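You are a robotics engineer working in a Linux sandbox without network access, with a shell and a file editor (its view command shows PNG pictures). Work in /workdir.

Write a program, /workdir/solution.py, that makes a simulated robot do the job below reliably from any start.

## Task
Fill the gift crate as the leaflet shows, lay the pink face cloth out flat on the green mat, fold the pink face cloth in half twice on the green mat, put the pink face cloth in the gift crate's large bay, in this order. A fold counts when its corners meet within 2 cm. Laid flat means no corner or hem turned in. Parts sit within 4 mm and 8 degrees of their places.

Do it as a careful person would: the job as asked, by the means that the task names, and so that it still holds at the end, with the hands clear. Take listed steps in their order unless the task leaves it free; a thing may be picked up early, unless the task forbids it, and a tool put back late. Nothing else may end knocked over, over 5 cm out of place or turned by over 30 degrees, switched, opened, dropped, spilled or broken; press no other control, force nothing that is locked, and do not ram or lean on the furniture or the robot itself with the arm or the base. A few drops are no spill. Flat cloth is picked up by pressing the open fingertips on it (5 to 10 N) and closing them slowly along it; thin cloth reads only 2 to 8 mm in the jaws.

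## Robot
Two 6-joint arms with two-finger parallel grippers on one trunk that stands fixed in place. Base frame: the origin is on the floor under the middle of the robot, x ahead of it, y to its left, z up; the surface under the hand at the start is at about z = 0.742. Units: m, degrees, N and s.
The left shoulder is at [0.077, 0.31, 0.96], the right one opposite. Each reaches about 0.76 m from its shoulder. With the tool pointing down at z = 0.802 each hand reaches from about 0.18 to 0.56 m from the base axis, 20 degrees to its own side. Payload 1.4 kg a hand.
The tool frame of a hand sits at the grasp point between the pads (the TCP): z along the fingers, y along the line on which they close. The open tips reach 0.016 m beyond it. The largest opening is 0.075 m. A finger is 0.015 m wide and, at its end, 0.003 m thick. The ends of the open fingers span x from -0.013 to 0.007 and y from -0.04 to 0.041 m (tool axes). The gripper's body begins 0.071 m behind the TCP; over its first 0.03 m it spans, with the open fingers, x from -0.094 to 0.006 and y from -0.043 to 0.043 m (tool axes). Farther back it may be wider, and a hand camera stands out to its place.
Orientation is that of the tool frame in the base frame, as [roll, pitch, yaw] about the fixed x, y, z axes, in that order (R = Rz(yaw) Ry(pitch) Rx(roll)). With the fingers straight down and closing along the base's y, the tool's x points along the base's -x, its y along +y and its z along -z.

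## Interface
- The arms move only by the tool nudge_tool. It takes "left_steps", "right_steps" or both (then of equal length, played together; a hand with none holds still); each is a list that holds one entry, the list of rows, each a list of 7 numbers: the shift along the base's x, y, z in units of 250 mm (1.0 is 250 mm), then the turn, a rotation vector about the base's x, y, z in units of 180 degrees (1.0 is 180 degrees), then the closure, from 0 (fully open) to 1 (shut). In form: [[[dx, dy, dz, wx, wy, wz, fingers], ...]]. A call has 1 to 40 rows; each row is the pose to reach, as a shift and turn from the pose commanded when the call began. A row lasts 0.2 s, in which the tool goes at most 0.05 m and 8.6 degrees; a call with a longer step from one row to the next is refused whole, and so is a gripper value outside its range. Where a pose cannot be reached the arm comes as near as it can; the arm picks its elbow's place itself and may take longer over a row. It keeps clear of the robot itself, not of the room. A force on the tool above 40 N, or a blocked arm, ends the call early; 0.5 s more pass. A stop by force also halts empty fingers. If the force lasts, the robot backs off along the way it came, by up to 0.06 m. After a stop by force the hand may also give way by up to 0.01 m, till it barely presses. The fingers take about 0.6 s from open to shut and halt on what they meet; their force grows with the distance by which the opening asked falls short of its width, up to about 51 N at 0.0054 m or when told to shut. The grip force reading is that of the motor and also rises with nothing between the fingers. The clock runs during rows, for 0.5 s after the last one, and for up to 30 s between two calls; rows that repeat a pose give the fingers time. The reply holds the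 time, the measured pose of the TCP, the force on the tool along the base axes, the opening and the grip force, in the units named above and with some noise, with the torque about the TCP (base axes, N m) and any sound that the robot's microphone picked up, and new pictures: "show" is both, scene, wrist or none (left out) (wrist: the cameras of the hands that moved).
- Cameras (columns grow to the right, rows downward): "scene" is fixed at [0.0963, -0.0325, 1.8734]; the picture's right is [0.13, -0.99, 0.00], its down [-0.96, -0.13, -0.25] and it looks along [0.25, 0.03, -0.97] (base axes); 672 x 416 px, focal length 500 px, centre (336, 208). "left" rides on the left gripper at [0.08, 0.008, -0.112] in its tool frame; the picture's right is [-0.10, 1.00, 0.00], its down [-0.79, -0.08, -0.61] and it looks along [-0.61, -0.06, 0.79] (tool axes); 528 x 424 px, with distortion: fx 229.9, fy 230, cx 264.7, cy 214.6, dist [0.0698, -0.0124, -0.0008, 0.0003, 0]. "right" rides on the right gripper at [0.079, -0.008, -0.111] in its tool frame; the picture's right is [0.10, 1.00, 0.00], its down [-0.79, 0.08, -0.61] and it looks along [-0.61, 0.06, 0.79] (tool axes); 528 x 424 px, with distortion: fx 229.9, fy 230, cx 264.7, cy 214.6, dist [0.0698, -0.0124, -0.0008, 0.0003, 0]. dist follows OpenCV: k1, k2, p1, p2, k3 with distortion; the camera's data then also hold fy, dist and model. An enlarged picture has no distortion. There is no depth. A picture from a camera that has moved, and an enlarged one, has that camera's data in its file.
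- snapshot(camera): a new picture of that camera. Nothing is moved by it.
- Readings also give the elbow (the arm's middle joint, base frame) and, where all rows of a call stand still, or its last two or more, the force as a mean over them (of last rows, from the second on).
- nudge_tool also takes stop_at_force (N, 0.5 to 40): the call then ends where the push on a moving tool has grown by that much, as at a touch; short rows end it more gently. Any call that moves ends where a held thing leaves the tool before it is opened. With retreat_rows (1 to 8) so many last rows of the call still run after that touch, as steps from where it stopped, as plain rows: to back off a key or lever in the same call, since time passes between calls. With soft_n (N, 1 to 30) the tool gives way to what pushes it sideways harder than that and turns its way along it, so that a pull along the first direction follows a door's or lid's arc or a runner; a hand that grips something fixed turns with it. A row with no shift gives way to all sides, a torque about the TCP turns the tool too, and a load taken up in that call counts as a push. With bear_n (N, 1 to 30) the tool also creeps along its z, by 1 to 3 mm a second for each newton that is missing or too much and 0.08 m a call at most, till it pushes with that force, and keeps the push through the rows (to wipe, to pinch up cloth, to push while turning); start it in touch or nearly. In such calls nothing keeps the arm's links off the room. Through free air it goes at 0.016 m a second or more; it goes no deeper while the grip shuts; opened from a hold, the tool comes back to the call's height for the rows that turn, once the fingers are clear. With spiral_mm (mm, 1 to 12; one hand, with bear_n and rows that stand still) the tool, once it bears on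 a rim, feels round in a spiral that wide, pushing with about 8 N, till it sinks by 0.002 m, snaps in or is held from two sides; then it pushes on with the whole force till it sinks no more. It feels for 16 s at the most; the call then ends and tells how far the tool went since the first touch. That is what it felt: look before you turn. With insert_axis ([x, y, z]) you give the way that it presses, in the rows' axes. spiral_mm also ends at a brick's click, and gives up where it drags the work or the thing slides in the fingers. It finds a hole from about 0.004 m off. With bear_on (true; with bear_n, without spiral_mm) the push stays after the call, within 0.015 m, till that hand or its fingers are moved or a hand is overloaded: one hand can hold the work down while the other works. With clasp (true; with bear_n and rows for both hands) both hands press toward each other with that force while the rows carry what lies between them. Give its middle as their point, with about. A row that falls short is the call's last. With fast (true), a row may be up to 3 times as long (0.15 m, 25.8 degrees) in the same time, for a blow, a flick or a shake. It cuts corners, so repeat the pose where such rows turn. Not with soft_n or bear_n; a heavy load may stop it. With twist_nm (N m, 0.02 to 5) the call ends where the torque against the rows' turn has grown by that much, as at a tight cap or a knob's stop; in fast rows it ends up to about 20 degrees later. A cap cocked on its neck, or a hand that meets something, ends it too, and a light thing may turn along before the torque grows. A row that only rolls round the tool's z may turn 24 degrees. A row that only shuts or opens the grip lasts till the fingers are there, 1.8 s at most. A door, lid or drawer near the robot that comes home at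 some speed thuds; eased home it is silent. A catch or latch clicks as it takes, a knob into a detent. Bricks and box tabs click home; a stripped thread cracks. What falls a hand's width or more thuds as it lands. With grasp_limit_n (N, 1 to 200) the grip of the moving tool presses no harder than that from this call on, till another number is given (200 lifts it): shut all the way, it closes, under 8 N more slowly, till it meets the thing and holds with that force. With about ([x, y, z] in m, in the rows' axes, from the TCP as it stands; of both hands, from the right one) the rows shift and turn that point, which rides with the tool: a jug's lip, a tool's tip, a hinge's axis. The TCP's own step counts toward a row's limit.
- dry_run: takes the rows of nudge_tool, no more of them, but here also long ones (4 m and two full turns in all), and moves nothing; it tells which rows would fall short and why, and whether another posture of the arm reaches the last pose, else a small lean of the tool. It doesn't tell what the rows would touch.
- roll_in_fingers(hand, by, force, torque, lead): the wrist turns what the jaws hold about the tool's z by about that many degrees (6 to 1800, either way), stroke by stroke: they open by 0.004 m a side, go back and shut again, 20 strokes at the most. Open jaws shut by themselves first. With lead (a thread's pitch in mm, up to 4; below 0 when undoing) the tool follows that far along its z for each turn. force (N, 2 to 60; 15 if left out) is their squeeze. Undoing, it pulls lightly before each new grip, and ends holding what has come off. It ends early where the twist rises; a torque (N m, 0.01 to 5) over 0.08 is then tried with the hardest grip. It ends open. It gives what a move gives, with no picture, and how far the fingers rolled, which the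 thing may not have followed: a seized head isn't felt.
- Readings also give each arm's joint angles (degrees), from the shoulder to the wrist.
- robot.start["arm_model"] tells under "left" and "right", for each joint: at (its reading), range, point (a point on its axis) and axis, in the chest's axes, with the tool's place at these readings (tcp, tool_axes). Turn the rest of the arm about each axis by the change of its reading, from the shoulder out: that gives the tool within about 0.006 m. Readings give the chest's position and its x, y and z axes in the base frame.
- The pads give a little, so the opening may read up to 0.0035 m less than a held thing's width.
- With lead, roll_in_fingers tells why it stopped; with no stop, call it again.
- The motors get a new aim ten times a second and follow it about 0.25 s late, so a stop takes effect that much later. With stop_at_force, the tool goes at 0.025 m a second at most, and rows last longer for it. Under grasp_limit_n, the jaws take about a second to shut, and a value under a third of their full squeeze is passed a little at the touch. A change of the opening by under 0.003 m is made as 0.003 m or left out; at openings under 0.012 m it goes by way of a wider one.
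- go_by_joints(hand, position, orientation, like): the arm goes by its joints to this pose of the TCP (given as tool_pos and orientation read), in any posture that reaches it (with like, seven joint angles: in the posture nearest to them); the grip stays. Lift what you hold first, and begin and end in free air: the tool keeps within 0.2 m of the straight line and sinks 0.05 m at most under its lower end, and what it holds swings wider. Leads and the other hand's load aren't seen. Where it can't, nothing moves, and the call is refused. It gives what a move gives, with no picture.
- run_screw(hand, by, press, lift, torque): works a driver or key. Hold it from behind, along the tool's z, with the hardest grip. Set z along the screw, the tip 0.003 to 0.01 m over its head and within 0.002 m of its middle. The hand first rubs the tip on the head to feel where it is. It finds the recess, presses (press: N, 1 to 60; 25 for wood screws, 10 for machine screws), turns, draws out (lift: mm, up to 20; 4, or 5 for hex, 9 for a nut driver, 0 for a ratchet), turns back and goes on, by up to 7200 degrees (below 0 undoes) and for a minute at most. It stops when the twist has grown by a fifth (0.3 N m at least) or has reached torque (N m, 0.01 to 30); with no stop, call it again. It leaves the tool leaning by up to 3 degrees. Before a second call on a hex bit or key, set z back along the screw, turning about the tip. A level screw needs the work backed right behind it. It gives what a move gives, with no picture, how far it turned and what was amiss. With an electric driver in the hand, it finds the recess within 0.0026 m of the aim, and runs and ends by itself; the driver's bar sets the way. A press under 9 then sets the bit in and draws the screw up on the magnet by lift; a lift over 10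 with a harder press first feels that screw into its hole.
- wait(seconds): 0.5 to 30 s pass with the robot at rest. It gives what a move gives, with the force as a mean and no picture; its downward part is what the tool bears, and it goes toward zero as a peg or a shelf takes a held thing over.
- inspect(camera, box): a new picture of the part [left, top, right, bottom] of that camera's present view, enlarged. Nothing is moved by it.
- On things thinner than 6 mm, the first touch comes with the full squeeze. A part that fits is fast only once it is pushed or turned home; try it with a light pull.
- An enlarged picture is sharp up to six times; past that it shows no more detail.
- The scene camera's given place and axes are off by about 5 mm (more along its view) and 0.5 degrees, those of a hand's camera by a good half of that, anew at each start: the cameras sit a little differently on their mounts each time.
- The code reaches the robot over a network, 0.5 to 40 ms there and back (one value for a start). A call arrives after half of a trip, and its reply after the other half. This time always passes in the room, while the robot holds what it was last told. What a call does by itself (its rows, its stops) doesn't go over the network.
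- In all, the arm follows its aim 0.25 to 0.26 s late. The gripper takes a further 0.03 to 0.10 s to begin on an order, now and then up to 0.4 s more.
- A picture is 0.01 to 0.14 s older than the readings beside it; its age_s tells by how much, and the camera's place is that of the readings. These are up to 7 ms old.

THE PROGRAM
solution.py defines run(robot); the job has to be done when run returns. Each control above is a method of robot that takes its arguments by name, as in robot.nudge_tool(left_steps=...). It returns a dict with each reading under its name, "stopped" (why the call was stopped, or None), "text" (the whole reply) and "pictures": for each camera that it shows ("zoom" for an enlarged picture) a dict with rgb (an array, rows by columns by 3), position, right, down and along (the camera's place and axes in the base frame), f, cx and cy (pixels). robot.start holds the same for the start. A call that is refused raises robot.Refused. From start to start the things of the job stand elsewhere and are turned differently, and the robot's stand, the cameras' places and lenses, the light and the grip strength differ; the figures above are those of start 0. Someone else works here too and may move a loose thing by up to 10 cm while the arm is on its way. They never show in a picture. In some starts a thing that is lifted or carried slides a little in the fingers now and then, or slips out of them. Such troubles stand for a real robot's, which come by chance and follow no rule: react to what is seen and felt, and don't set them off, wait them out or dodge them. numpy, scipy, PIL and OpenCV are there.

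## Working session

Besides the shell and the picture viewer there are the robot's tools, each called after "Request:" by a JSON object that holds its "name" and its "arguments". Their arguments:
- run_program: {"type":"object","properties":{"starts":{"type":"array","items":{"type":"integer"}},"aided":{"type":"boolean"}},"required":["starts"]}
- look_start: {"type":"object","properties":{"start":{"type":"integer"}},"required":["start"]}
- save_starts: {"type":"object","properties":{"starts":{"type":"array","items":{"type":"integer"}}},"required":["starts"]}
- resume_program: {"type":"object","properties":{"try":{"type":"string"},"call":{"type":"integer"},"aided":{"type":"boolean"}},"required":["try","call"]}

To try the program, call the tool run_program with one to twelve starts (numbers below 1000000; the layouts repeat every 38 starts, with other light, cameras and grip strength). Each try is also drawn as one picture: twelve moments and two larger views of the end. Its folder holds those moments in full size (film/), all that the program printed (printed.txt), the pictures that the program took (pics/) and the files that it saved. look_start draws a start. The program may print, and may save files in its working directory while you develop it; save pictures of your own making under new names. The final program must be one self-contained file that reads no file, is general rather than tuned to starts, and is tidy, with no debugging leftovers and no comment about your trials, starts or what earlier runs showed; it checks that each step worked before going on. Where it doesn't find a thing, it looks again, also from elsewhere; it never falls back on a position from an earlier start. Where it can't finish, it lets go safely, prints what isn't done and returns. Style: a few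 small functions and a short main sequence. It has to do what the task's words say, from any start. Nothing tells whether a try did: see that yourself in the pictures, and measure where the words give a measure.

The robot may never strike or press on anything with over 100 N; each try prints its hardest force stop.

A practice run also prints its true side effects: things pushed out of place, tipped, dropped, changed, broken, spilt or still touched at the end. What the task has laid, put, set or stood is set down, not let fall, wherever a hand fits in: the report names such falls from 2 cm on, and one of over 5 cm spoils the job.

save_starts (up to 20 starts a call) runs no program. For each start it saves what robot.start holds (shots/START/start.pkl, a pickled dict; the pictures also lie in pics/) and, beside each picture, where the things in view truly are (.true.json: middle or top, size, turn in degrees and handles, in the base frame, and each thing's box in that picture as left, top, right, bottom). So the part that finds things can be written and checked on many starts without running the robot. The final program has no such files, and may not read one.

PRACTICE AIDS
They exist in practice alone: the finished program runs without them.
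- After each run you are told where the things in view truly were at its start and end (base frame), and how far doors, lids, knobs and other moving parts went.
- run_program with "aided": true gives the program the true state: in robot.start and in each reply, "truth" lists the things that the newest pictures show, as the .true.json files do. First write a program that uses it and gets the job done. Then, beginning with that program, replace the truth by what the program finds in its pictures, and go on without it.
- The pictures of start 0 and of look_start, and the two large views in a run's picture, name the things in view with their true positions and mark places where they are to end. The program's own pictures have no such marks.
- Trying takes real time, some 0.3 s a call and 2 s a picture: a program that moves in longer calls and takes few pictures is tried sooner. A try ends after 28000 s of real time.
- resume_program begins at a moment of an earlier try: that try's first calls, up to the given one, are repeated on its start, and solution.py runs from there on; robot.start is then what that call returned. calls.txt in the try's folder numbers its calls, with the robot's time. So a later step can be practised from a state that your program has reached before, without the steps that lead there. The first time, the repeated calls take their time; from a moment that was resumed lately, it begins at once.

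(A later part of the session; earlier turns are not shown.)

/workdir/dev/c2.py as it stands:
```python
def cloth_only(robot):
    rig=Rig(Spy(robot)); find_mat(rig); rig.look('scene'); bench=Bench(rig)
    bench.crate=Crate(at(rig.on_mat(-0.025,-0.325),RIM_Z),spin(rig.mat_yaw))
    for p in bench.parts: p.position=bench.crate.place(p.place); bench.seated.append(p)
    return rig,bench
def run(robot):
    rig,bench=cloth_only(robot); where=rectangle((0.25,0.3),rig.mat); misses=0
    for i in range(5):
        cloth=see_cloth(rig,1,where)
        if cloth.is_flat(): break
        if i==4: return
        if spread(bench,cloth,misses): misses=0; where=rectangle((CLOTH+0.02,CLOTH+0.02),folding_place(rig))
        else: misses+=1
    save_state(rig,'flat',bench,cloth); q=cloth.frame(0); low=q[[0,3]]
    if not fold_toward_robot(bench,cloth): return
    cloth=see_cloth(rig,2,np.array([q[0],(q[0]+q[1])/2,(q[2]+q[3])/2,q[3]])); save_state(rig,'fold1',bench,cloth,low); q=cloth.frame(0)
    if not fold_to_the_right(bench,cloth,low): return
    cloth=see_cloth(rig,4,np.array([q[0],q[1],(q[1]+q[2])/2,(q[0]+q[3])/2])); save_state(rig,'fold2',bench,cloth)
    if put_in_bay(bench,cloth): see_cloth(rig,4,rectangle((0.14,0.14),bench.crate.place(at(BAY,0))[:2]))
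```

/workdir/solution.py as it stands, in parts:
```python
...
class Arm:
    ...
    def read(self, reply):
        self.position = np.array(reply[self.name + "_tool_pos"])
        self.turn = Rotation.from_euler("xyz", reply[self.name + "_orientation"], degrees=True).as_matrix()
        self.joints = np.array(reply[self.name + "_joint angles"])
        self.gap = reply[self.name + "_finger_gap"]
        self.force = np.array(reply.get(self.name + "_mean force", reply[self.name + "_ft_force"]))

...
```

```bash
cd /workdir; cat dev/c3.py; cat dev/dbg.py; cat src/h_cloth.py
```

```text
def true_c(rig): return np.array(rig.robot.T['pink face cloth']['own_corners'])+np.r_[true_off(rig),0]
def pair_at(rig,place):
    c=true_c(rig); c=c[np.argsort(length(c[:,:2]-place))[:2]]
    if length(c[0,:2]-c[1,:2])>0.05: return c[:1,:2]
    return c[np.argsort(c[:,2])][:,:2]
def keep(rig,tag,views):
    dump((rig.mat,true_off(rig),[replace(v,rgb=v.rgb.astype(np.uint8)) for v in views],true_c(rig)),f'k{rig.robot.n:03d}_{tag}.pkl')
def corner_shift(rig,arm,place):
    v=rig.look(arm.name); keep(rig,'servo',[v]); d=pair_at(rig,place)[0]-place; log(' slid',arm.name[0],mi(d)); return d
def closeups(rig,tag,place,inward,arm=None):
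    arm=arm or min(rig.arms,key=lambda a:a.distance(place)); rig.park(rig.other(arm)); P=block((0.11,0.11),MAT_Z,0.77,place+0.015*inward); V=[]
    for along in (-3*UP,3*unit(at(0.8*inward,-1))):
        for _ in tour(rig,arm,P,1,distances=(0.22,0.26,0.3),along=along): V+=[rig.look(arm.name),rig.look(arm.name,P)]
    keep(rig,tag,V)
def run(robot):
    rig,bench=cloth_only(robot); where=rectangle((0.25,0.3),rig.mat); misses=0
    for i in range(4):
        cloth=see_cloth(rig,1,where)
        if cloth.is_flat(): break
        if i==3: return
        if spread(bench,cloth,misses): misses=0; where=rectangle((CLOTH+0.02,CLOTH+0.02),folding_place(rig))
        else: misses+=1
    save_state(rig,'flat',bench,cloth); q=cloth.frame(0)
    if not fold_toward_robot(bench,cloth): return
    cloth=see_cloth(rig,2,np.array([q[0],(q[0]+q[1])/2,(q[2]+q[3])/2,q[3]])); q=cloth.frame(0)
    closeups(rig,'halfR',q[0],heading(45)); closeups(rig,'halfL',q[3],heading(-45)); save_state(rig,'fold1',bench,cloth)
    if not fold_to_the_right(bench,cloth,pair_at(rig,q[3]),pair_at(rig,q[0])): return
    cloth=see_cloth(rig,4,np.array([q[0],q[1],(q[1]+q[2])/2,(q[0]+q[3])/2])); closeups(rig,'quarter',cloth.frame(0)[0],heading(45)); save_state(rig,'fold2',bench,cloth)
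    if put_in_bay(bench,cloth):
        cloth=see_cloth(rig,4,rectangle((0.14,0.14),bench.crate.place(at(BAY,0))[:2])); closeups(rig,'bay',cloth.frame(0)[0],heading(45),rig.right); save_state(rig,'bay',bench,cloth)

# ---- DEV helpers
import pickle, os
np.set_printoptions(precision=4, suppress=True, linewidth=200)
KEEP_VIEWS=False
def log(*a):
    with open('log.txt','a') as f: print(*a, file=f)
def mm(v): return (np.asarray(v)*1000).round(1).tolist()
def truth(r,name):
    for t in r.get('truth',[]):
        if t['name']==name: return t
class Spy:
    def __init__(s,robot): s.r=robot; s.start=robot.start; s.Refused=robot.Refused; s.n=0; s.last=robot.start; s.T={}; s.note(robot.start); s.clock=0
    def odd(s,k,r):
        t=[l for l in r.get('text','').split('\n') if any(w in l for w in ('short','reach','clear','limit','sound','thud','left the'))]
        if t: log('  TEXT',s.n,k,' | '.join(t)[:400])
    def note(s,r):
        for t in r.get('truth',[]): s.T[t['name']]=t
    def __getattr__(s,k):
        def f(**kw):
            s.n+=1; r=getattr(s.r,k)(**kw); s.last=r; s.note(r); s.odd(k,r); s.clock=r.get('clock',s.clock); return r
        return f
class _P(pickle.Pickler):
    def persistent_id(s,o):
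        if isinstance(o,type) and globals().get(o.__name__) is o and o.__module__==Rig.__module__: return o.__name__
        if isinstance(o,type(log)) and globals().get(o.__name__) is o: return o.__name__
        if isinstance(o,Spy): return 'None'
class _U(pickle.Unpickler):
    def persistent_load(s,k): return globals().get(k)
def dump(o,path):
    with open(path,'wb') as f: _P(f).dump(o)
def undump(path):
    with open(path,'rb') as f: return _U(f).load()
def save_state(rig,name,*extra):
    dump((rig,extra),f'{name}.pkl'); log('STATE',name,'call',rig.robot.n)
def shot(rig,tag,top=0.85):
    P=np.concatenate([at(rig.mat_corners(),z) for z in (MAT_Z,top)])
    v=rig.picture('scene',rig.box('scene',P)); rig.nshot=getattr(rig,'nshot',0)+1
    cv2.imwrite(f's{rig.nshot:02d}_{tag}.png',v.rgb[:,:,::-1].astype(np.uint8)); t=rig.robot.T.get('pink face cloth')
    if t: log('  film',tag,t['lies_open'],t['top_z'],offs(t))
    return t
def brief(rig,tag,arms=None):
    log(tag,(rig.robot.last.get('stopped') or '')[:70] if 'touch' not in tag else '',*[f"{a.name[0]} {mi(rig.pose(a)[0]+TIP*rig.pose(a)[1][:,2])} f{mi(a.force/1000)} gap{a.gap*1000:.1f}" for a in arms or rig.arms])
def note(rig,text,view=None,part=None):
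    r=rig.robot; out=f'{r.n:3d} {r.clock:5.0f} {text}'
    t=part and isinstance(r,Spy) and r.T.get(part.name)
    if t and part.position is not None and view is not None:
        off=rig.mat-np.array(r.T['green mat']['top'][:2]); out+=f" err {mm(part.position+part.axes[:,2]*part.size[2]/2-np.array(t['centre'])-np.r_[off,0])} tilt {t['tilt']}"
    if part is not None and hasattr(part,'fit'): out+=f' fit {part.fit.seen.mean():.1f}/{part.fit.share:.2f}'
    log(out)
    if view is not None and getattr(rig,'last_saved',None)!=r.n:
        rig.last_saved=r.n; im=np.ascontiguousarray(view.rgb[:,:,::-1]).astype(np.uint8)
        if part is not None and part.position is not None:
            for p in view.project(part.outline(view)[::2,0]):
                if abs(p).max()<5000: cv2.circle(im,tuple(np.rint(p*16).astype(int)),10,(0,255,0),-1,cv2.LINE_AA,4)
        cv2.imwrite(f'v{r.n:03d}_{text.split()[0].strip("?")}.jpg',im)
        if KEEP_VIEWS: dump((replace(view,rgb=view.rgb.astype(np.uint8)),part and replace(part),rig.mat,dict(r.T),[(rig.pose(a),a.gap) for a in rig.arms]),f'v{r.n:03d}.pkl')
def film(rig,tag):
    shot(rig,tag,0.95)
def note_cloth(rig,cl,views):
    r=rig.robot; t=r.T.get('pink face cloth'); q=cl.frame(rig.mat_yaw)
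    out=f'{r.n:3d} {r.clock:5.0f} CLOTH {cl.area/CLOTH**2:.3f} {'FLAT' if cl.is_flat() else ''} {mi(length(q-np.roll(q,-1,0)))} {mi(length(q[:2]-q[2:]))} mid {mi(cl.middle-rig.mat)}'
    im=cv2.resize(cv2.cvtColor(np.uint8((cl.evidence+1)*60),cv2.COLOR_GRAY2BGR),None,fx=2,fy=2); px=lambda p:(np.asarray(p)-cl.points[0,0])/STEP*2+0.5
    P=cv2.resize(np.float32(cl.points),None,fx=2,fy=2); acc=[(v.sample(v.rgb,v.project(at(P,0.747))),v.shows(v.project(at(P,0.747)))) for v in views[:-1]]
    im=np.ascontiguousarray((sum(a*s[...,None] for a,s in acc)/np.maximum(sum(s*1. for a,s in acc),1)[...,None])[:,:,::-1].astype(np.uint8))
    for p in px(cl.outline)[::2]: cv2.circle(im,tuple(np.rint(p).astype(int)),0,(255,255,0))
    for p in px(q): cv2.circle(im,tuple(np.rint(p).astype(int)),3,(0,255,0),1)
    if t:
        c=np.array(t['own_corners'])[:,:2]+true_off(rig); d=length(c[:,None]-c[None]); out+=f" | open {t['lies_open']} top {t['top_z']} {offs(t)}"
        for p in px(c): cv2.circle(im,tuple(np.rint(p).astype(int)),2,(0,0,255),-1)
    m=px(cl.middle).astype(int).clip(190,490); cv2.imwrite(f'c{r.n:03d}.png',np.ascontiguousarray(im[m[1]-190:m[1]+190,m[0]-190:m[0]+190].transpose(1,0,2)[::-1,::-1])); log(out)
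    dump((rig.mat,[replace(v,rgb=v.rgb.astype(np.uint8)) for v in views],dict(r.T)),f'c{r.n:03d}.pkl')
def true_off(rig):
    if not hasattr(rig,'off'): rig.off=rig.mat-(np.array([t for t in rig.robot.start['truth'] if t['name']=='green mat'][0]['top'][:2]) if any(t['name']=='green mat' for t in rig.robot.start.get('truth',[])) else np.array(rig.robot.T['green mat']['top'][:2]))
    return rig.off

def mi(v): return str(np.rint(np.asarray(v)*1000).astype(int).tolist()).replace(' ','')
def offs(t):
    c=np.array(t['own_corners'])[:,:2]; d=length(c[:,None]-c[None])
    if t['lies_open']>0.7: return 'd '+mi(d[np.triu_indices(4,1)])
    return f"30{mi(c[3]-c[0])} 21{mi(c[2]-c[1])} 01{mi(c[0]-c[1])} 32{mi(c[3]-c[2])} c1{mi(c[1])}"+(f' MAX {d.max()*1000:.0f}' if d.max()<0.1 else '')
def tune(name,*values):
    v=values[int.from_bytes(os.urandom(2),'big')%len(values)]; log('TUNE',name,v); return v


# ---------------------------------------------------------------- seeing the cloth

CLOTH, LAYER, STEP = 0.26, 0.005, 0.002  # its side, its thickness, and the grid on which it is mapped


def cloth_evidence(rig, view, points, z):
    """1 where a view shows cloth at points of a level plane, -1 where it shows mat, table or crate, else 0."""
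    tints, seen = from_above(view, points, z)
    no_arm = view.hidden.any()
    beside = np.maximum(is_table(tints) * no_arm, is_wood(tints)) * (rig.off_mat(points) > -0.01)
    return seen * (is_pink(tints) - np.maximum(is_green(tints), beside))


@dataclass
class Corner:
    """A corner that lies bare on the mat, the way from it into the cloth, and how clearly it shows."""
    place: np.ndarray
    inward: np.ndarray
    score: float


class Cloth:
    """The cloth's outline as several views show it, and how surely each place is cloth."""

    def __init__(self, rig, views, layers, around):
        self.points, self.heights = grid(around, 0.34, STEP), (MAT_Z + 0.002, MAT_Z + LAYER * layers)
        sights = np.array([cloth_evidence(rig, view, self.points, z) for view in views for z in self.heights])
        self.evidence = np.float32(sights.sum(0) / np.maximum(abs(sights).sum(0), 3))
        mask = cv2.morphologyEx(np.uint8((sights.min(0) > -0.3) & (self.evidence > 0.3)), cv2.MORPH_OPEN, disc(1))
        found = max(cv2.findContours(mask, cv2.RETR_EXTERNAL, cv2.CHAIN_APPROX_NONE)[0], key=cv2.contourArea,
                    default=np.zeros((1, 1, 2), np.int32))
        self.mask = cv2.drawContours(0 * mask, [found], 0, 1, -1)
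        self.outline = self.points[found[:, 0, 1], found[:, 0, 0]]
        self.area, self.middle = self.mask.sum() * STEP ** 2, self.points[self.mask > 0].mean(0)

    def bare_corners(self):
        """The places that look most like a right-angled corner lying flat."""
        around, directions, scores = grid(np.zeros(2), 0.04, STEP), np.arange(0, 360, 7.5), []
        weight = (length(around) > 0.002) * (length(around) < 0.04) / (length(around) + 0.004)
        for direction in directions:
            off = wrap(bearing(np.moveaxis(around, -1, 0)) - direction)
            sectors = [(1, -38, 0), (1, 0, 38), (-1, -100, -54), (-1, 54, 100)]
            kernels = [sign * weight * (off >= low) * (off <= high) for sign, low, high in sectors] + [-weight * (abs(off) > 100)]
            fits = [cv2.filter2D(self.evidence, -1, np.float32(kernel / abs(kernel.sum()))) for kernel in kernels]
            scores.append((2 * np.mean(fits, 0) + np.min(fits, 0)) / 3)
        best, direction = np.max(scores, 0) * cv2.dilate(self.mask, disc(2)), directions[np.argmax(scores, 0)]
        peaks = (best == ndimage.maximum_filter(best, 15)) & (best > 0.3)
        corners = [Corner(*found) for found in zip(self.points[peaks], heading(direction[peaks]).T, best[peaks])]
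        return sorted(corners, key=lambda corner: -corner.score)[:8]

    def frame(self, yaw):
        """The outline's own corners, taken as a rectangle turned about so: near right, far right, far left, near left."""
        turned = cv2.minAreaRect(np.float32(self.outline))[2]
        diagonals = rectangle((2, 2), yaw=yaw + wrap(turned - yaw, 90))
        reach = self.outline @ diagonals.T
        return np.array([self.outline[column > column.max() - 0.0015].mean(0) for column in reach.T]) + diagonals * STEP / 2

    def is_flat(self):
        """Whether it lies open, with no corner or hem turned in."""
        corners = self.frame(0)
        sides = length(corners - np.roll(corners, 1, 0))
        return sides.min() > CLOTH - 0.008 and length(corners[:2] - corners[2:]).min() > 1.414 * CLOTH - 0.008 and (
            self.area > 0.94 * CLOTH ** 2)

    def has_moved(self, rig, views):
        """Whether these views show the mat where the cloth was."""
        inner = self.points[cv2.erode(self.mask, disc(4)) > 0]
        sights = [np.max([cloth_evidence(rig, view, inner, z) for z in self.heights], 0) for view in views]
        return any((sight < -0.5).sum() * STEP ** 2 > 3e-4 for sight in sights)


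def see_cloth(rig, layers, expected):
    """Look at the cloth with all the cameras: within these corners, and again where it reaches beyond them."""
    for _ in range(3):
        views, middle = [], expected.mean(0)
        frame = at(expected + 0.025 * np.sign(expected - middle), MAT_Z)
        for arm in sorted(rig.arms, key=lambda arm: length(arm.position[:2] - middle)):
            rig.park(rig.other(arm))
            views += [rig.look(arm.name) for _ in tour(rig, arm, frame, 2, apart=55)]
        rig.park(arm)
        views.append(rig.look("scene", at(rectangle((0.5, 0.5), middle), MAT_Z)))
        cloth = Cloth(rig, views, layers, middle)
        note_cloth(rig, cloth, views)
        if cloth.area < 0.15 * CLOTH ** 2:
            expected = rig.mat_corners()
        elif (abs(cloth.outline - middle) < abs(expected - middle).max(0) + 0.045).all():
            return cloth
        else:
            expected = cloth.frame(0)
    raise Trouble("the cloth was not found")
```

Request:
{"name": "run_program", "arguments": {"starts": [5,8,1,23,9,14,33,13,29,17], "aided": true}}

```text
start 5: the program crashed; ended at 0 s after 0 calls; force stops 0; side effects: none; picture: runs/036_start5/film.png
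truly, at the start (base frame, m): soap dish middle [0.307, 0.153, 0.753], turned -20.0 degrees; round soap middle [0.422, 0.217, 0.752], turned 49.0 degrees; bath oil vial middle [0.338, 0.242, 0.776], turned 86.0 degrees; salt jar middle [0.566, 0.221, 0.773], turned 124.0 degrees; pink face cloth middle [0.436, -0.08, 0.763], its own corners [[0.425, -0.007, 0.746], [0.382, -0.103, 0.745], [0.491, -0.207, 0.745], [0.482, 0.011, 0.747]], 34% lying open; green mat top [0.433, -0.075, 0.742], turned 90.0 degrees; gift crate's large bay top [0.452, -0.4, 0.745], turned 90.0 degrees; green cap middle [0.311, 0.309, 0.753], turned -90.0 degrees; yellow cap middle [0.353, 0.309, 0.753], turned -90.0 degrees; pink cap middle [0.394, 0.309, 0.753], turned -90.0 degrees; pink cap middle [0.311, 0.35, 0.753], turned -90.0 degrees; yellow cap middle [0.353, 0.35, 0.753], turned -90.0 degrees; green cap middle [0.394, 0.35, 0.753], turned -90.0 degrees; cap tray middle [0.353, 0.35, 0.744], turned -90.0 degrees; yellow cap middle [0.311, 0.392, 0.753], turned -90.0 degrees; green cap middle [0.353, 0.392, 0.753], turned -90.0 degrees
truly, at the end (base frame, m): soap dish middle [0.307, 0.153, 0.753], turned -20.0 degrees; round soap middle [0.422, 0.217, 0.752], turned 49.0 degrees; bath oil vial middle [0.338, 0.242, 0.776], turned 86.0 degrees; salt jar middle [0.566, 0.221, 0.773], turned 124.0 degrees; pink face cloth middle [0.436, -0.08, 0.763], its own corners [[0.425, -0.007, 0.746], [0.382, -0.103, 0.745], [0.491, -0.207, 0.745], [0.482, 0.011, 0.747]], 34% lying open; green mat top [0.433, -0.075, 0.742], turned 90.0 degrees; gift crate's large bay top [0.452, -0.4, 0.745], turned 90.0 degrees; green cap middle [0.311, 0.309, 0.753], turned -90.0 degrees; yellow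 cap middle [0.353, 0.309, 0.753], turned -90.0 degrees; pink cap middle [0.394, 0.309, 0.753], turned -90.0 degrees; pink cap middle [0.311, 0.35, 0.753], turned -90.0 degrees; yellow cap middle [0.353, 0.35, 0.753], turned -90.0 degrees; green cap middle [0.394, 0.35, 0.753], turned -90.0 degrees; cap tray middle [0.353, 0.35, 0.744], turned -90.0 degrees; yellow cap middle [0.311, 0.392, 0.753], turned -90.0 degrees; green cap middle [0.353, 0.392, 0.753], turned -90.0 degrees
Traceback (most recent call last):
  File "solution.py", line 1869, in run
    rig,bench=cloth_only(robot); where=rectangle((0.25,0.3),rig.mat); misses=0
              ^^^^^^^^^^
NameError: name 'cloth_only' is not defined

start 8: the program crashed; ended at 0 s after 0 calls; force stops 0; side effects: none; picture: runs/036_start8/film.png
truly, at the start (base frame, m): soap dish middle [0.407, 0.204, 0.753], turned 116.0 degrees; round soap middle [0.756, 0.125, 0.752], turned -179.0 degrees; bath oil vial middle [0.496, 0.268, 0.776], turned -126.0 degrees; salt jar middle [0.567, 0.231, 0.773], turned 65.0 degrees; pink face cloth middle [0.471, -0.034, 0.761], its own corners [[0.468, 0.029, 0.748], [0.404, -0.033, 0.745], [0.483, -0.179, 0.745], [0.564, 0.024, 0.749]], 38% lying open; green mat top [0.483, -0.025, 0.742], turned 90.0 degrees; gift crate's large bay top [0.502, -0.35, 0.745], turned 90.0 degrees; yellow cap middle [0.362, 0.441, 0.753], turned -90.0 degrees; pink cap middle [0.362, 0.4, 0.753], turned -90.0 degrees; green cap middle [0.362, 0.359, 0.753], turned -90.0 degrees; green cap middle [0.403, 0.441, 0.753], turned -90.0 degrees; yellow cap middle [0.403, 0.4, 0.753], turned -90.0 degrees; yellow cap middle [0.403, 0.359, 0.753], turned -90.0 degrees;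 cap tray middle [0.403, 0.4, 0.744], turned -90.0 degrees; pink cap middle [0.444, 0.441, 0.753], turned -90.0 degrees; green cap middle [0.444, 0.4, 0.753], turned -90.0 degrees
truly, at the end (base frame, m): soap dish middle [0.407, 0.204, 0.753], turned 116.0 degrees; round soap middle [0.756, 0.125, 0.752], turned -179.0 degrees; bath oil vial middle [0.496, 0.268, 0.776], turned -126.0 degrees; salt jar middle [0.567, 0.231, 0.773], turned 65.0 degrees; pink face cloth middle [0.471, -0.034, 0.761], its own corners [[0.468, 0.029, 0.748], [0.404, -0.033, 0.745], [0.483, -0.179, 0.745], [0.564, 0.024, 0.749]], 38% lying open; green mat top [0.483, -0.025, 0.742], turned 90.0 degrees; gift crate's large bay top [0.502, -0.35, 0.745], turned 90.0 degrees; yellow cap middle [0.362, 0.441, 0.753], turned -90.0 degrees; pink cap middle [0.362, 0.4, 0.753], turned -90.0 degrees; green cap middle [0.362, 0.359, 0.753], turned -90.0 degrees; green cap middle [0.403, 0.441, 0.753], turned -90.0 degrees; yellow cap middle [0.403, 0.4, 0.753], turned -90.0 degrees; yellow cap middle [0.403, 0.359, 0.753], turned -90.0 degrees; cap tray middle [0.403, 0.4, 0.744], turned -90.0 degrees; pink cap middle [0.444, 0.441, 0.753], turned -90.0 degrees; green cap middle [0.444, 0.4, 0.753], turned -90.0 degrees
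Traceback (most recent call last):
  File "solution.py", line 1869, in run
    rig,bench=cloth_only(robot); where=rectangle((0.25,0.3),rig.mat); misses=0
              ^^^^^^^^^^
NameError: name 'cloth_only' is not defined

start 1: the program crashed; ended at 0 s after 0 calls; force stops 0; side effects: none; picture: runs/036_start1/film.png
truly, at the start (base frame, m): soap dish middle [0.284, 0.406, 0.751], turned 164.0 degrees; round soap middle [0.631, 0.337, 0.752], turned 53.0 degrees; bath oil vial middle [0.45, 0.37, 0.776], turned 106.0 degrees; salt jar middle [0.522, 0.416, 0.773], turned -43.0 degrees; pink face cloth middle [0.4, 0.176, 0.764], its own corners [[0.397, 0.252, 0.748], [0.355, 0.16, 0.745], [0.445, 0.049, 0.745], [0.462, 0.257, 0.747]], 32% lying open; green mat top [0.383, 0.125, 0.742], turned 90.0 degrees; gift crate's large bay top [0.402, -0.2, 0.745], turned 90.0 degrees; pink cap middle [0.344, 0.509, 0.753], turned -90.0 degrees; yellow cap middle [0.303, 0.509, 0.753], turned -90.0 degrees; green cap middle [0.262, 0.509, 0.753], turned -90.0 degrees; gift crate middle [0.358, -0.2, 0.756], turned -90.0 degrees; display sign middle [0.458, 0.55, 0.78], turned -90.0 degrees; green cap middle [0.344, 0.55, 0.753], turned -90.0 degrees; yellow cap middle [0.303, 0.55, 0.753], turned -90.0 degrees; cap tray middle [0.303, 0.55, 0.744], turned -90.0 degrees; pink cap middle [0.262, 0.55, 0.753], turned -90.0 degrees
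truly, at the end (base frame, m): soap dish middle [0.284, 0.406, 0.751], turned 164.0 degrees; round soap middle [0.631, 0.337, 0.752], turned 53.0 degrees; bath oil vial middle [0.45, 0.37, 0.776], turned 106.0 degrees; salt jar middle [0.522, 0.416, 0.773], turned -43.0 degrees; pink face cloth middle [0.4, 0.176, 0.764], its own corners [[0.397, 0.252, 0.748], [0.355, 0.16, 0.745], [0.445, 0.049, 0.745], [0.462, 0.257, 0.747]], 32% lying open; green mat top [0.383, 0.125, 0.742], turned 90.0 degrees; gift crate's large bay top [0.402, -0.2, 0.745], turned 90.0 degrees; pink cap middle [0.344, 0.509, 0.753], turned -90.0 degrees; yellow cap middle [0.303, 0.509, 0.753], turned -90.0 degrees; green cap middle [0.262, 0.509, 0.753], turned -90.0 degrees; gift crate middle [0.358, -0.2, 0.756], turned -90.0 degrees; display sign middle [0.458, 0.55, 0.78], turned -90.0 degrees; green cap middle [0.344, 0.55, 0.753], turned -90.0 degrees; yellow cap middle [0.303, 0.55, 0.753], turned -90.0 degrees; cap tray middle [0.303, 0.55, 0.744], turned -90.0 degrees; pink cap middle [0.262, 0.55, 0.753], turned -90.0 degrees
Traceback (most recent call last):
  File "solution.py", line 1869, in run
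    rig,bench=cloth_only(robot); where=rectangle((0.25,0.3),rig.mat); misses=0
              ^^^^^^^^^^
NameError: name 'cloth_only' is not defined

start 23: the program crashed; ended at 0 s after 0 calls; force stops 0; side effects: none; picture: runs/036_start23/film.png
truly, at the start (base frame, m): soap dish middle [0.228, 0.139, 0.751], turned -101.0 degrees; round soap middle [0.514, 0.202, 0.752], turned 40.0 degrees; bath oil vial middle [0.424, 0.142, 0.776], turned 58.0 degrees; salt jar middle [0.566, 0.107, 0.773], turned 82.0 degrees; pink face cloth middle [0.359, -0.088, 0.761], its own corners [[0.335, -0.013, 0.751], [0.302, -0.114, 0.745], [0.419, -0.215, 0.745], [0.399, 0.002, 0.749]], 36% lying open; green mat top [0.333, -0.125, 0.742], turned 90.0 degrees; gift crate's large bay top [0.352, -0.45, 0.745], turned 90.0 degrees; pink cap middle [0.294, 0.341, 0.753], turned -90.0 degrees; green cap middle [0.253, 0.341, 0.753], turned -90.0 degrees; lip balm display middle [0.363, 0.5, 0.782], turned -90.0 degrees; yellow cap middle [0.212, 0.341, 0.753], turned -90.0 degrees; green cap middle [0.294, 0.3, 0.753], turned -90.0 degrees; yellow cap middle [0.253, 0.3, 0.753], turned -90.0 degrees; display sign middle [0.408, 0.3, 0.78], turned -90.0 degrees; pink cap middle [0.212, 0.3, 0.753], turned -90.0 degrees; cap tray middle [0.253, 0.3, 0.744], turned -90.0 degrees
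truly, at the end (base frame, m): soap dish middle [0.228, 0.139, 0.751], turned -101.0 degrees; round soap middle [0.514, 0.202, 0.752], turned 40.0 degrees; bath oil vial middle [0.424, 0.142, 0.776], turned 58.0 degrees; salt jar middle [0.566, 0.107, 0.773], turned 82.0 degrees; pink face cloth middle [0.359, -0.088, 0.761], its own corners [[0.335, -0.013, 0.751], [0.302, -0.114, 0.745], [0.419, -0.215, 0.745], [0.399, 0.002, 0.749]], 36% lying open; green mat top [0.333, -0.125, 0.742], turned 90.0 degrees; gift crate's large bay top [0.352, -0.45, 0.745], turned 90.0 degrees; pink cap middle [0.294, 0.341, 0.753], turned -90.0 degrees; green cap middle [0.253, 0.341, 0.753], turned -90.0 degrees; lip balm display middle [0.363, 0.5, 0.782], turned -90.0 degrees; yellow cap middle [0.212, 0.341, 0.753], turned -90.0 degrees; green cap middle [0.294, 0.3, 0.753], turned -90.0 degrees; yellow cap middle [0.253, 0.3, 0.753], turned -90.0 degrees; display sign middle [0.408, 0.3, 0.78], turned -90.0 degrees; pink cap middle [0.212, 0.3, 0.753], turned -90.0 degrees; cap tray middle [0.253, 0.3, 0.744], turned -90.0 degrees
Traceback (most recent call last):
  File "solution.py", line 1869, in run
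    rig,bench=cloth_only(robot); where=rectangle((0.25,0.3),rig.mat); misses=0
              ^^^^^^^^^^
NameError: name 'cloth_only' is not defined

start 9: the program crashed; ended at 0 s after 0 calls; force stops 0; side effects: none; picture: runs/036_start9/film.png
truly, at the start (base frame, m): soap dish middle [0.24, 0.313, 0.751], turned -13.0 degrees; round soap middle [0.482, 0.246, 0.753], turned 59.0 degrees; bath oil vial middle [0.689, 0.262, 0.776], turned -5.0 degrees; salt jar middle [0.618, 0.141, 0.773], turned 86.0 degrees; pink face cloth middle [0.418, -0.018, 0.762], its own corners [[0.422, 0.049, 0.745], [0.362, -0.03, 0.745], [0.447, -0.151, 0.745], [0.501, 0.052, 0.746]], 34% lying open; green mat top [0.383, 0.025, 0.742], turned 90.0 degrees; gift crate's large bay top [0.402, -0.3, 0.745], turned 90.0 degrees; pink cap middle [0.344, 0.409, 0.753], turned -90.0 degrees; yellow cap middle [0.303, 0.409, 0.753], turned -90.0 degrees; green cap middle [0.262, 0.409, 0.753], turned -90.0 degrees; green cap middle [0.344, 0.45, 0.753], turned -90.0 degrees; yellow cap middle [0.303, 0.45, 0.753], turned -90.0 degrees; display sign middle [0.458, 0.45, 0.78], turned -90.0 degrees; cap tray middle [0.303, 0.45, 0.744], turned -90.0 degrees; gift crate middle [0.358, -0.3, 0.756], turned -90.0 degrees; sign rest middle [0.458, 0.45, 0.749], turned -90.0 degrees
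truly, at the end (base frame, m): soap dish middle [0.24, 0.313, 0.751], turned -13.0 degrees; round soap middle [0.482, 0.246, 0.753], turned 59.0 degrees; bath oil vial middle [0.689, 0.262, 0.776], turned -5.0 degrees; salt jar middle [0.618, 0.141, 0.773], turned 86.0 degrees; pink face cloth middle [0.418, -0.018, 0.762], its own corners [[0.422, 0.049, 0.745], [0.362, -0.03, 0.745], [0.447, -0.151, 0.745], [0.501, 0.052, 0.746]], 34% lying open; green mat top [0.383, 0.025, 0.742], turned 90.0 degrees; gift crate's large bay top [0.402, -0.3, 0.745], turned 90.0 degrees; pink cap middle [0.344, 0.409, 0.753], turned -90.0 degrees; yellow cap middle [0.303, 0.409, 0.753], turned -90.0 degrees; green cap middle [0.262, 0.409, 0.753], turned -90.0 degrees; green cap middle [0.344, 0.45, 0.753], turned -90.0 degrees; yellow cap middle [0.303, 0.45, 0.753], turned -90.0 degrees; display sign middle [0.458, 0.45, 0.78], turned -90.0 degrees; cap tray middle [0.303, 0.45, 0.744], turned -90.0 degrees; gift crate middle [0.358, -0.3, 0.756], turned -90.0 degrees; sign rest middle [0.458, 0.45, 0.749], turned -90.0 degrees
Traceback (most recent call last):
  File "solution.py", line 1869, in run
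    rig,bench=cloth_only(robot); where=rectangle((0.25,0.3),rig.mat); misses=0
              ^^^^^^^^^^
NameError: name 'cloth_only' is not defined

start 14: the program crashed; ended at 0 s after 0 calls; force stops 0; side effects: none; picture: runs/036_start14/film.png
truly, at the start (base frame, m): soap dish middle [0.356, 0.192, 0.753], turned -3.0 degrees; round soap middle [0.636, 0.268, 0.752], turned -169.0 degrees; bath oil vial middle [0.466, 0.24, 0.776], turned -80.0 degrees; salt jar middle [0.329, 0.283, 0.773], turned -90.0 degrees; pink face cloth middle [0.448, 0.005, 0.763], its own corners [[0.437, 0.08, 0.748], [0.395, -0.017, 0.745], [0.501, -0.124, 0.745], [0.498, 0.094, 0.747]], 34% lying open; green mat top [0.433, -0.025, 0.742], turned 90.0 degrees; gift crate's large bay top [0.452, -0.35, 0.745], turned 90.0 degrees; yellow cap middle [0.353, 0.359, 0.753], turned -90.0 degrees; pink cap middle [0.394, 0.359, 0.753], turned -90.0 degrees; green cap middle [0.312, 0.359, 0.753], turned -90.0 degrees; yellow cap middle [0.353, 0.4, 0.753], turned -90.0 degrees; green cap middle [0.394, 0.4, 0.753], turned -90.0 degrees; pink cap middle [0.312, 0.4, 0.753], turned -90.0 degrees; cap tray middle [0.353, 0.4, 0.744], turned -90.0 degrees; gift crate middle [0.408, -0.35, 0.756], turned -90.0 degrees; display sign middle [0.508, 0.4, 0.78], turned -90.0 degrees
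truly, at the end (base frame, m): soap dish middle [0.356, 0.192, 0.753], turned -3.0 degrees; round soap middle [0.636, 0.268, 0.752], turned -169.0 degrees; bath oil vial middle [0.466, 0.24, 0.776], turned -80.0 degrees; salt jar middle [0.329, 0.283, 0.773], turned -90.0 degrees; pink face cloth middle [0.448, 0.005, 0.763], its own corners [[0.437, 0.08, 0.748], [0.395, -0.017, 0.745], [0.501, -0.124, 0.745], [0.498, 0.094, 0.747]], 34% lying open; green mat top [0.433, -0.025, 0.742], turned 90.0 degrees; gift crate's large bay top [0.452, -0.35, 0.745], turned 90.0 degrees; yellow cap middle [0.353, 0.359, 0.753], turned -90.0 degrees; pink cap middle [0.394, 0.359, 0.753], turned -90.0 degrees; green cap middle [0.312, 0.359, 0.753], turned -90.0 degrees; yellow cap middle [0.353, 0.4, 0.753], turned -90.0 degrees; green cap middle [0.394, 0.4, 0.753], turned -90.0 degrees; pink cap middle [0.312, 0.4, 0.753], turned -90.0 degrees; cap tray middle [0.353, 0.4, 0.744], turned -90.0 degrees; gift crate middle [0.408, -0.35, 0.756], turned -90.0 degrees; display sign middle [0.508, 0.4, 0.78], turned -90.0 degrees
Traceback (most recent call last):
  File "solution.py", line 1869, in run
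    rig,bench=cloth_only(robot); where=rectangle((0.25,0.3),rig.mat); misses=0
              ^^^^^^^^^^
NameError: name 'cloth_only' is not defined

start 33: the program crashed; ended at 0 s after 0 calls; force stops 0; side effects: none; picture: runs/036_start33/film.png
truly, at the start (base frame, m): soap dish middle [0.242, -0.017, 0.751], turned 75.0 degrees; round soap middle [0.348, -0.019, 0.752], turned -78.0 degrees; bath oil vial middle [0.686, -0.092, 0.776], turned 169.0 degrees; salt jar middle [0.489, 0.018, 0.773], turned 175.0 degrees; pink face cloth middle [0.404, -0.218, 0.763], its own corners [[0.381, -0.143, 0.751], [0.354, -0.247, 0.745], [0.472, -0.34, 0.745], [0.444, -0.123, 0.747]], 34% lying open; green mat top [0.383, -0.275, 0.742], turned 90.0 degrees; gift crate's large bay top [0.402, -0.6, 0.745], turned 90.0 degrees; lip balm display middle [0.413, 0.35, 0.782], turned -90.0 degrees; mint lip balm middle [0.322, 0.504, 0.776], turned -40.0 degrees; rose lip balm middle [0.368, 0.504, 0.776], turned -40.0 degrees; green cap middle [0.303, 0.191, 0.753], turned -90.0 degrees; pink cap middle [0.344, 0.191, 0.753], turned -90.0 degrees; yellow cap middle [0.262, 0.191, 0.753], turned -90.0 degrees; honey lip balm middle [0.414, 0.504, 0.776], turned 10.0 degrees; honey lip balm middle [0.322, 0.55, 0.776], turned -90.0 degrees; yellow cap middle [0.303, 0.15, 0.753], turned -90.0 degrees
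truly, at the end (base frame, m): soap dish middle [0.242, -0.017, 0.751], turned 75.0 degrees; round soap middle [0.348, -0.019, 0.752], turned -78.0 degrees; bath oil vial middle [0.686, -0.092, 0.776], turned 169.0 degrees; salt jar middle [0.489, 0.018, 0.773], turned 175.0 degrees; pink face cloth middle [0.404, -0.218, 0.763], its own corners [[0.381, -0.143, 0.751], [0.354, -0.247, 0.745], [0.472, -0.34, 0.745], [0.444, -0.123, 0.747]], 34% lying open; green mat top [0.383, -0.275, 0.742], turned 90.0 degrees; gift crate's large bay top [0.402, -0.6, 0.745], turned 90.0 degrees; lip balm display middle [0.413, 0.35, 0.782], turned -90.0 degrees; mint lip balm middle [0.322, 0.504, 0.776], turned -40.0 degrees; rose lip balm middle [0.368, 0.504, 0.776], turned -40.0 degrees; green cap middle [0.303, 0.191, 0.753], turned -90.0 degrees; pink cap middle [0.344, 0.191, 0.753], turned -90.0 degrees; yellow cap middle [0.262, 0.191, 0.753], turned -90.0 degrees; honey lip balm middle [0.414, 0.504, 0.776], turned 10.0 degrees; honey lip balm middle [0.322, 0.55, 0.776], turned -90.0 degrees; yellow cap middle [0.303, 0.15, 0.753], turned -90.0 degrees
Traceback (most recent call last):
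  File "solution.py", line 1869, in run
    rig,bench=cloth_only(robot); where=rectangle((0.25,0.3),rig.mat); misses=0
              ^^^^^^^^^^
NameError: name 'cloth_only' is not defined

start 13: the program crashed; ended at 0 s after 0 calls; force stops 0; side effects: none; picture: runs/036_start13/film.png
truly, at the start (base frame, m): soap dish middle [0.196, 0.313, 0.753], turned 130.0 degrees; round soap middle [0.33, 0.342, 0.752], turned 73.0 degrees; bath oil vial middle [0.426, 0.308, 0.776], turned 99.0 degrees; salt jar middle [0.512, 0.381, 0.773], turned 44.0 degrees; pink face cloth middle [0.343, 0.135, 0.763], its own corners [[0.346, 0.21, 0.751], [0.288, 0.128, 0.745], [0.366, 0.0, 0.745], [0.409, 0.211, 0.747]], 34% lying open; green mat top [0.333, 0.075, 0.742], turned 90.0 degrees; gift crate's large bay top [0.352, -0.25, 0.745], turned 90.0 degrees; pink cap middle [0.212, 0.5, 0.753], turned -90.0 degrees; yellow cap middle [0.212, 0.541, 0.753], turned -90.0 degrees; yellow cap middle [0.253, 0.5, 0.753], turned -90.0 degrees; green cap middle [0.253, 0.541, 0.753], turned -90.0 degrees; green cap middle [0.212, 0.459, 0.753], turned -90.0 degrees; yellow cap middle [0.253, 0.459, 0.753], turned -90.0 degrees; green cap middle [0.294, 0.5, 0.753], turned -90.0 degrees; pink cap middle [0.294, 0.541, 0.753], turned -90.0 degrees; cap tray middle [0.253, 0.5, 0.744], turned -90.0 degrees
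truly, at the end (base frame, m): soap dish middle [0.196, 0.313, 0.753], turned 130.0 degrees; round soap middle [0.33, 0.342, 0.752], turned 73.0 degrees; bath oil vial middle [0.426, 0.308, 0.776], turned 99.0 degrees; salt jar middle [0.512, 0.381, 0.773], turned 44.0 degrees; pink face cloth middle [0.343, 0.135, 0.763], its own corners [[0.346, 0.21, 0.751], [0.288, 0.128, 0.745], [0.366, 0.0, 0.745], [0.409, 0.211, 0.747]], 34% lying open; green mat top [0.333, 0.075, 0.742], turned 90.0 degrees; gift crate's large bay top [0.352, -0.25, 0.745], turned 90.0 degrees; pink cap middle [0.212, 0.5, 0.753], turned -90.0 degrees; yellow cap middle [0.212, 0.541, 0.753], turned -90.0 degrees; yellow cap middle [0.253, 0.5, 0.753], turned -90.0 degrees; green cap middle [0.253, 0.541, 0.753], turned -90.0 degrees; green cap middle [0.212, 0.459, 0.753], turned -90.0 degrees; yellow cap middle [0.253, 0.459, 0.753], turned -90.0 degrees; green cap middle [0.294, 0.5, 0.753], turned -90.0 degrees; pink cap middle [0.294, 0.541, 0.753], turned -90.0 degrees; cap tray middle [0.253, 0.5, 0.744], turned -90.0 degrees
Traceback (most recent call last):
  File "solution.py", line 1869, in run
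    rig,bench=cloth_only(robot); where=rectangle((0.25,0.3),rig.mat); misses=0
              ^^^^^^^^^^
NameError: name 'cloth_only' is not defined

start 29: the program crashed; ended at 0 s after 0 calls; force stops 0; side effects: none; picture: runs/036_start29/film.png
truly, at the start (base frame, m): soap dish middle [0.243, 0.233, 0.751], turned 139.0 degrees; round soap middle [0.515, 0.211, 0.752], turned -173.0 degrees; bath oil vial middle [0.584, 0.266, 0.776], turned 112.0 degrees; salt jar middle [0.364, 0.246, 0.773], turned 28.0 degrees; pink face cloth middle [0.336, -0.077, 0.763], its own corners [[0.309, -0.001, 0.746], [0.286, -0.106, 0.745], [0.415, -0.193, 0.745], [0.374, 0.021, 0.747]], 34% lying open; green mat top [0.333, -0.025, 0.742], turned 90.0 degrees; gift crate's large bay top [0.352, -0.35, 0.745], turned 90.0 degrees; gift crate middle [0.308, -0.35, 0.756], turned -90.0 degrees; pink cap middle [0.294, 0.359, 0.753], turned -90.0 degrees; yellow cap middle [0.253, 0.359, 0.753], turned -90.0 degrees; display sign middle [0.408, 0.4, 0.78], turned -90.0 degrees; green cap middle [0.294, 0.4, 0.753], turned -90.0 degrees; yellow cap middle [0.253, 0.4, 0.753], turned -90.0 degrees; cap tray middle [0.253, 0.4, 0.744], turned -90.0 degrees; sign rest middle [0.408, 0.4, 0.749], turned -90.0 degrees; pink cap middle [0.294, 0.441, 0.753], turned -90.0 degrees
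truly, at the end (base frame, m): soap dish middle [0.243, 0.233, 0.751], turned 139.0 degrees; round soap middle [0.515, 0.211, 0.752], turned -173.0 degrees; bath oil vial middle [0.584, 0.266, 0.776], turned 112.0 degrees; salt jar middle [0.364, 0.246, 0.773], turned 28.0 degrees; pink face cloth middle [0.336, -0.077, 0.763], its own corners [[0.309, -0.001, 0.746], [0.286, -0.106, 0.745], [0.415, -0.193, 0.745], [0.374, 0.021, 0.747]], 34% lying open; green mat top [0.333, -0.025, 0.742], turned 90.0 degrees; gift crate's large bay top [0.352, -0.35, 0.745], turned 90.0 degrees; gift crate middle [0.308, -0.35, 0.756], turned -90.0 degrees; pink cap middle [0.294, 0.359, 0.753], turned -90.0 degrees; yellow cap middle [0.253, 0.359, 0.753], turned -90.0 degrees; display sign middle [0.408, 0.4, 0.78], turned -90.0 degrees; green cap middle [0.294, 0.4, 0.753], turned -90.0 degrees; yellow cap middle [0.253, 0.4, 0.753], turned -90.0 degrees; cap tray middle [0.253, 0.4, 0.744], turned -90.0 degrees; sign rest middle [0.408, 0.4, 0.749], turned -90.0 degrees; pink cap middle [0.294, 0.441, 0.753], turned -90.0 degrees
Traceback (most recent call last):
  File "solution.py", line 1869, in run
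    rig,bench=cloth_only(robot); where=rectangle((0.25,0.3),rig.mat); misses=0
              ^^^^^^^^^^
NameError: name 'cloth_only' is not defined

start 17: the program crashed; ended at 0 s after 0 calls; force stops 0; side effects: none; picture: runs/036_start17/film.png
truly, at the start (base frame, m): soap dish middle [0.352, 0.176, 0.751], turned 83.0 degrees; round soap middle [0.468, 0.21, 0.752], turned -113.0 degrees; bath oil vial middle [0.755, 0.208, 0.776], turned -47.0 degrees; salt jar middle [0.564, 0.199, 0.773], turned -94.0 degrees; pink face cloth middle [0.503, -0.048, 0.763], its own corners [[0.476, 0.022, 0.745], [0.451, -0.079, 0.745], [0.579, -0.167, 0.745], [0.528, 0.049, 0.746]], 35% lying open; green mat top [0.483, -0.075, 0.742], turned 90.0 degrees; gift crate's large bay top [0.502, -0.4, 0.745], turned 90.0 degrees; yellow cap middle [0.362, 0.391, 0.753], turned -90.0 degrees; pink cap middle [0.362, 0.35, 0.753], turned -90.0 degrees; green cap middle [0.403, 0.391, 0.753], turned -90.0 degrees; green cap middle [0.362, 0.309, 0.753], turned -90.0 degrees; yellow cap middle [0.403, 0.35, 0.753], turned -90.0 degrees; cap tray middle [0.403, 0.35, 0.744], turned -90.0 degrees; pink cap middle [0.444, 0.391, 0.753], turned -90.0 degrees; yellow cap middle [0.403, 0.309, 0.753], turned -90.0 degrees; gift crate middle [0.458, -0.4, 0.756], turned -90.0 degrees
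truly, at the end (base frame, m): soap dish middle [0.352, 0.176, 0.751], turned 83.0 degrees; round soap middle [0.468, 0.21, 0.752], turned -113.0 degrees; bath oil vial middle [0.755, 0.208, 0.776], turned -47.0 degrees; salt jar middle [0.564, 0.199, 0.773], turned -94.0 degrees; pink face cloth middle [0.503, -0.048, 0.763], its own corners [[0.476, 0.022, 0.745], [0.451, -0.079, 0.745], [0.579, -0.167, 0.745], [0.528, 0.049, 0.746]], 35% lying open; green mat top [0.483, -0.075, 0.742], turned 90.0 degrees; gift crate's large bay top [0.502, -0.4, 0.745], turned 90.0 degrees; yellow cap middle [0.362, 0.391, 0.753], turned -90.0 degrees; pink cap middle [0.362, 0.35, 0.753], turned -90.0 degrees; green cap middle [0.403, 0.391, 0.753], turned -90.0 degrees; green cap middle [0.362, 0.309, 0.753], turned -90.0 degrees; yellow cap middle [0.403, 0.35, 0.753], turned -90.0 degrees; cap tray middle [0.403, 0.35, 0.744], turned -90.0 degrees; pink cap middle [0.444, 0.391, 0.753], turned -90.0 degrees; yellow cap middle [0.403, 0.309, 0.753], turned -90.0 degrees; gift crate middle [0.458, -0.4, 0.756], turned -90.0 degrees
Traceback (most recent call last):
  File "solution.py", line 1869, in run
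    rig,bench=cloth_only(robot); where=rectangle((0.25,0.3),rig.mat); misses=0
              ^^^^^^^^^^
NameError: name 'cloth_only' is not defined
```

```bash
cd /workdir; grep -n "def cloth_only" -A14 dev/*.py | cut -c1-260; python3 -c "import pyflakes" ; python3 --version
```

```text
dev/c2.py:1:def cloth_only(robot):
dev/c2.py-2-    rig=Rig(Spy(robot)); find_mat(rig); rig.look('scene'); bench=Bench(rig)
dev/c2.py-3-    bench.crate=Crate(at(rig.on_mat(-0.025,-0.325),RIM_Z),spin(rig.mat_yaw))
dev/c2.py-4-    for p in bench.parts: p.position=bench.crate.place(p.place); bench.seated.append(p)
dev/c2.py-5-    return rig,bench
dev/c2.py-6-def run(robot):
dev/c2.py-7-    rig,bench=cloth_only(robot); where=rectangle((0.25,0.3),rig.mat); misses=0
dev/c2.py-8-    for i in range(5):
dev/c2.py-9-        cloth=see_cloth(rig,1,where)
dev/c2.py-10-        if cloth.is_flat(): break
dev/c2.py-11-        if i==4: return
dev/c2.py-12-        if spread(bench,cloth,misses): misses=0; where=rectangle((CLOTH+0.02,CLOTH+0.02),folding_place(rig))
dev/c2.py-13-        else: misses+=1
dev/c2.py-14-    save_state(rig,'flat',bench,cloth); q=cloth.frame(0); low=q[[0,3]]
dev/c2.py-15-    if not fold_toward_robot(bench,cloth): return
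Python 3.13.15Traceback (most recent call last):
  File "<string>", line 1, in <module>
    import pyflakes
ModuleNotFoundError: No module named 'pyflakes'
```

```bash
cd /workdir; sed -n 1,5p dev/c2.py >> dev/dbg.py; sed -i 1,5d dev/c2.py
cat > tmp/lint.py <<'E'
import sys, symtable, builtins, ast
src=open(sys.argv[1]).read(); top=symtable.symtable(src,'s','exec')
defined={s.get_name() for s in top.get_symbols() if s.is_assigned() or s.is_imported() or s.is_namespace()}
used=set()
def walk(t):
    for s in t.get_symbols():
        if s.is_referenced() and (s.is_global() or t is top):
            used.add(s.get_name())
            if s.get_name() not in defined and not hasattr(builtins,s.get_name()): print('UNDEFINED',s.get_name(),'in',t.get_name(),t.get_lineno())
    for c in t.get_children(): walk(c)
walk(top)
if len(sys.argv)>2:
    print('unused',sorted(defined-used-{'run'}))
    tree=ast.parse(src); attrs={n.attr for n in ast.walk(tree) if isinstance(n,ast.Attribute)}
    for c in tree.body:
        if isinstance(c,ast.ClassDef):
            for f in c.body:
                if isinstance(f,ast.FunctionDef) and f.name not in attrs and not f.name.startswith('__'): print('unused method',c.name,f.name)
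    for f in ast.walk(tree):
        if isinstance(f,ast.FunctionDef):
            loads={n.id for n in ast.walk(f) if isinstance(n,ast.Name) and isinstance(n.ctx,ast.Load)}
            st={n.id for n in ast.walk(f) if isinstance(n,ast.Name) and isinstance(n.ctx,ast.Store)}|{a.arg for a in f.args.args}
            u=st-loads-{'_','self'}
            if u: print('unused local',f.name,u)
E
cat > mk.sh <<'E'
#!/bin/bash
cd /workdir; cat src/*.py > solution.py; for f in "$@"; do cat dev/$f.py >> solution.py; done; python3 -m py_compile solution.py && python3 tmp/lint.py solution.py && echo built
E
./mk.sh dbg c3
```

```text
built
```

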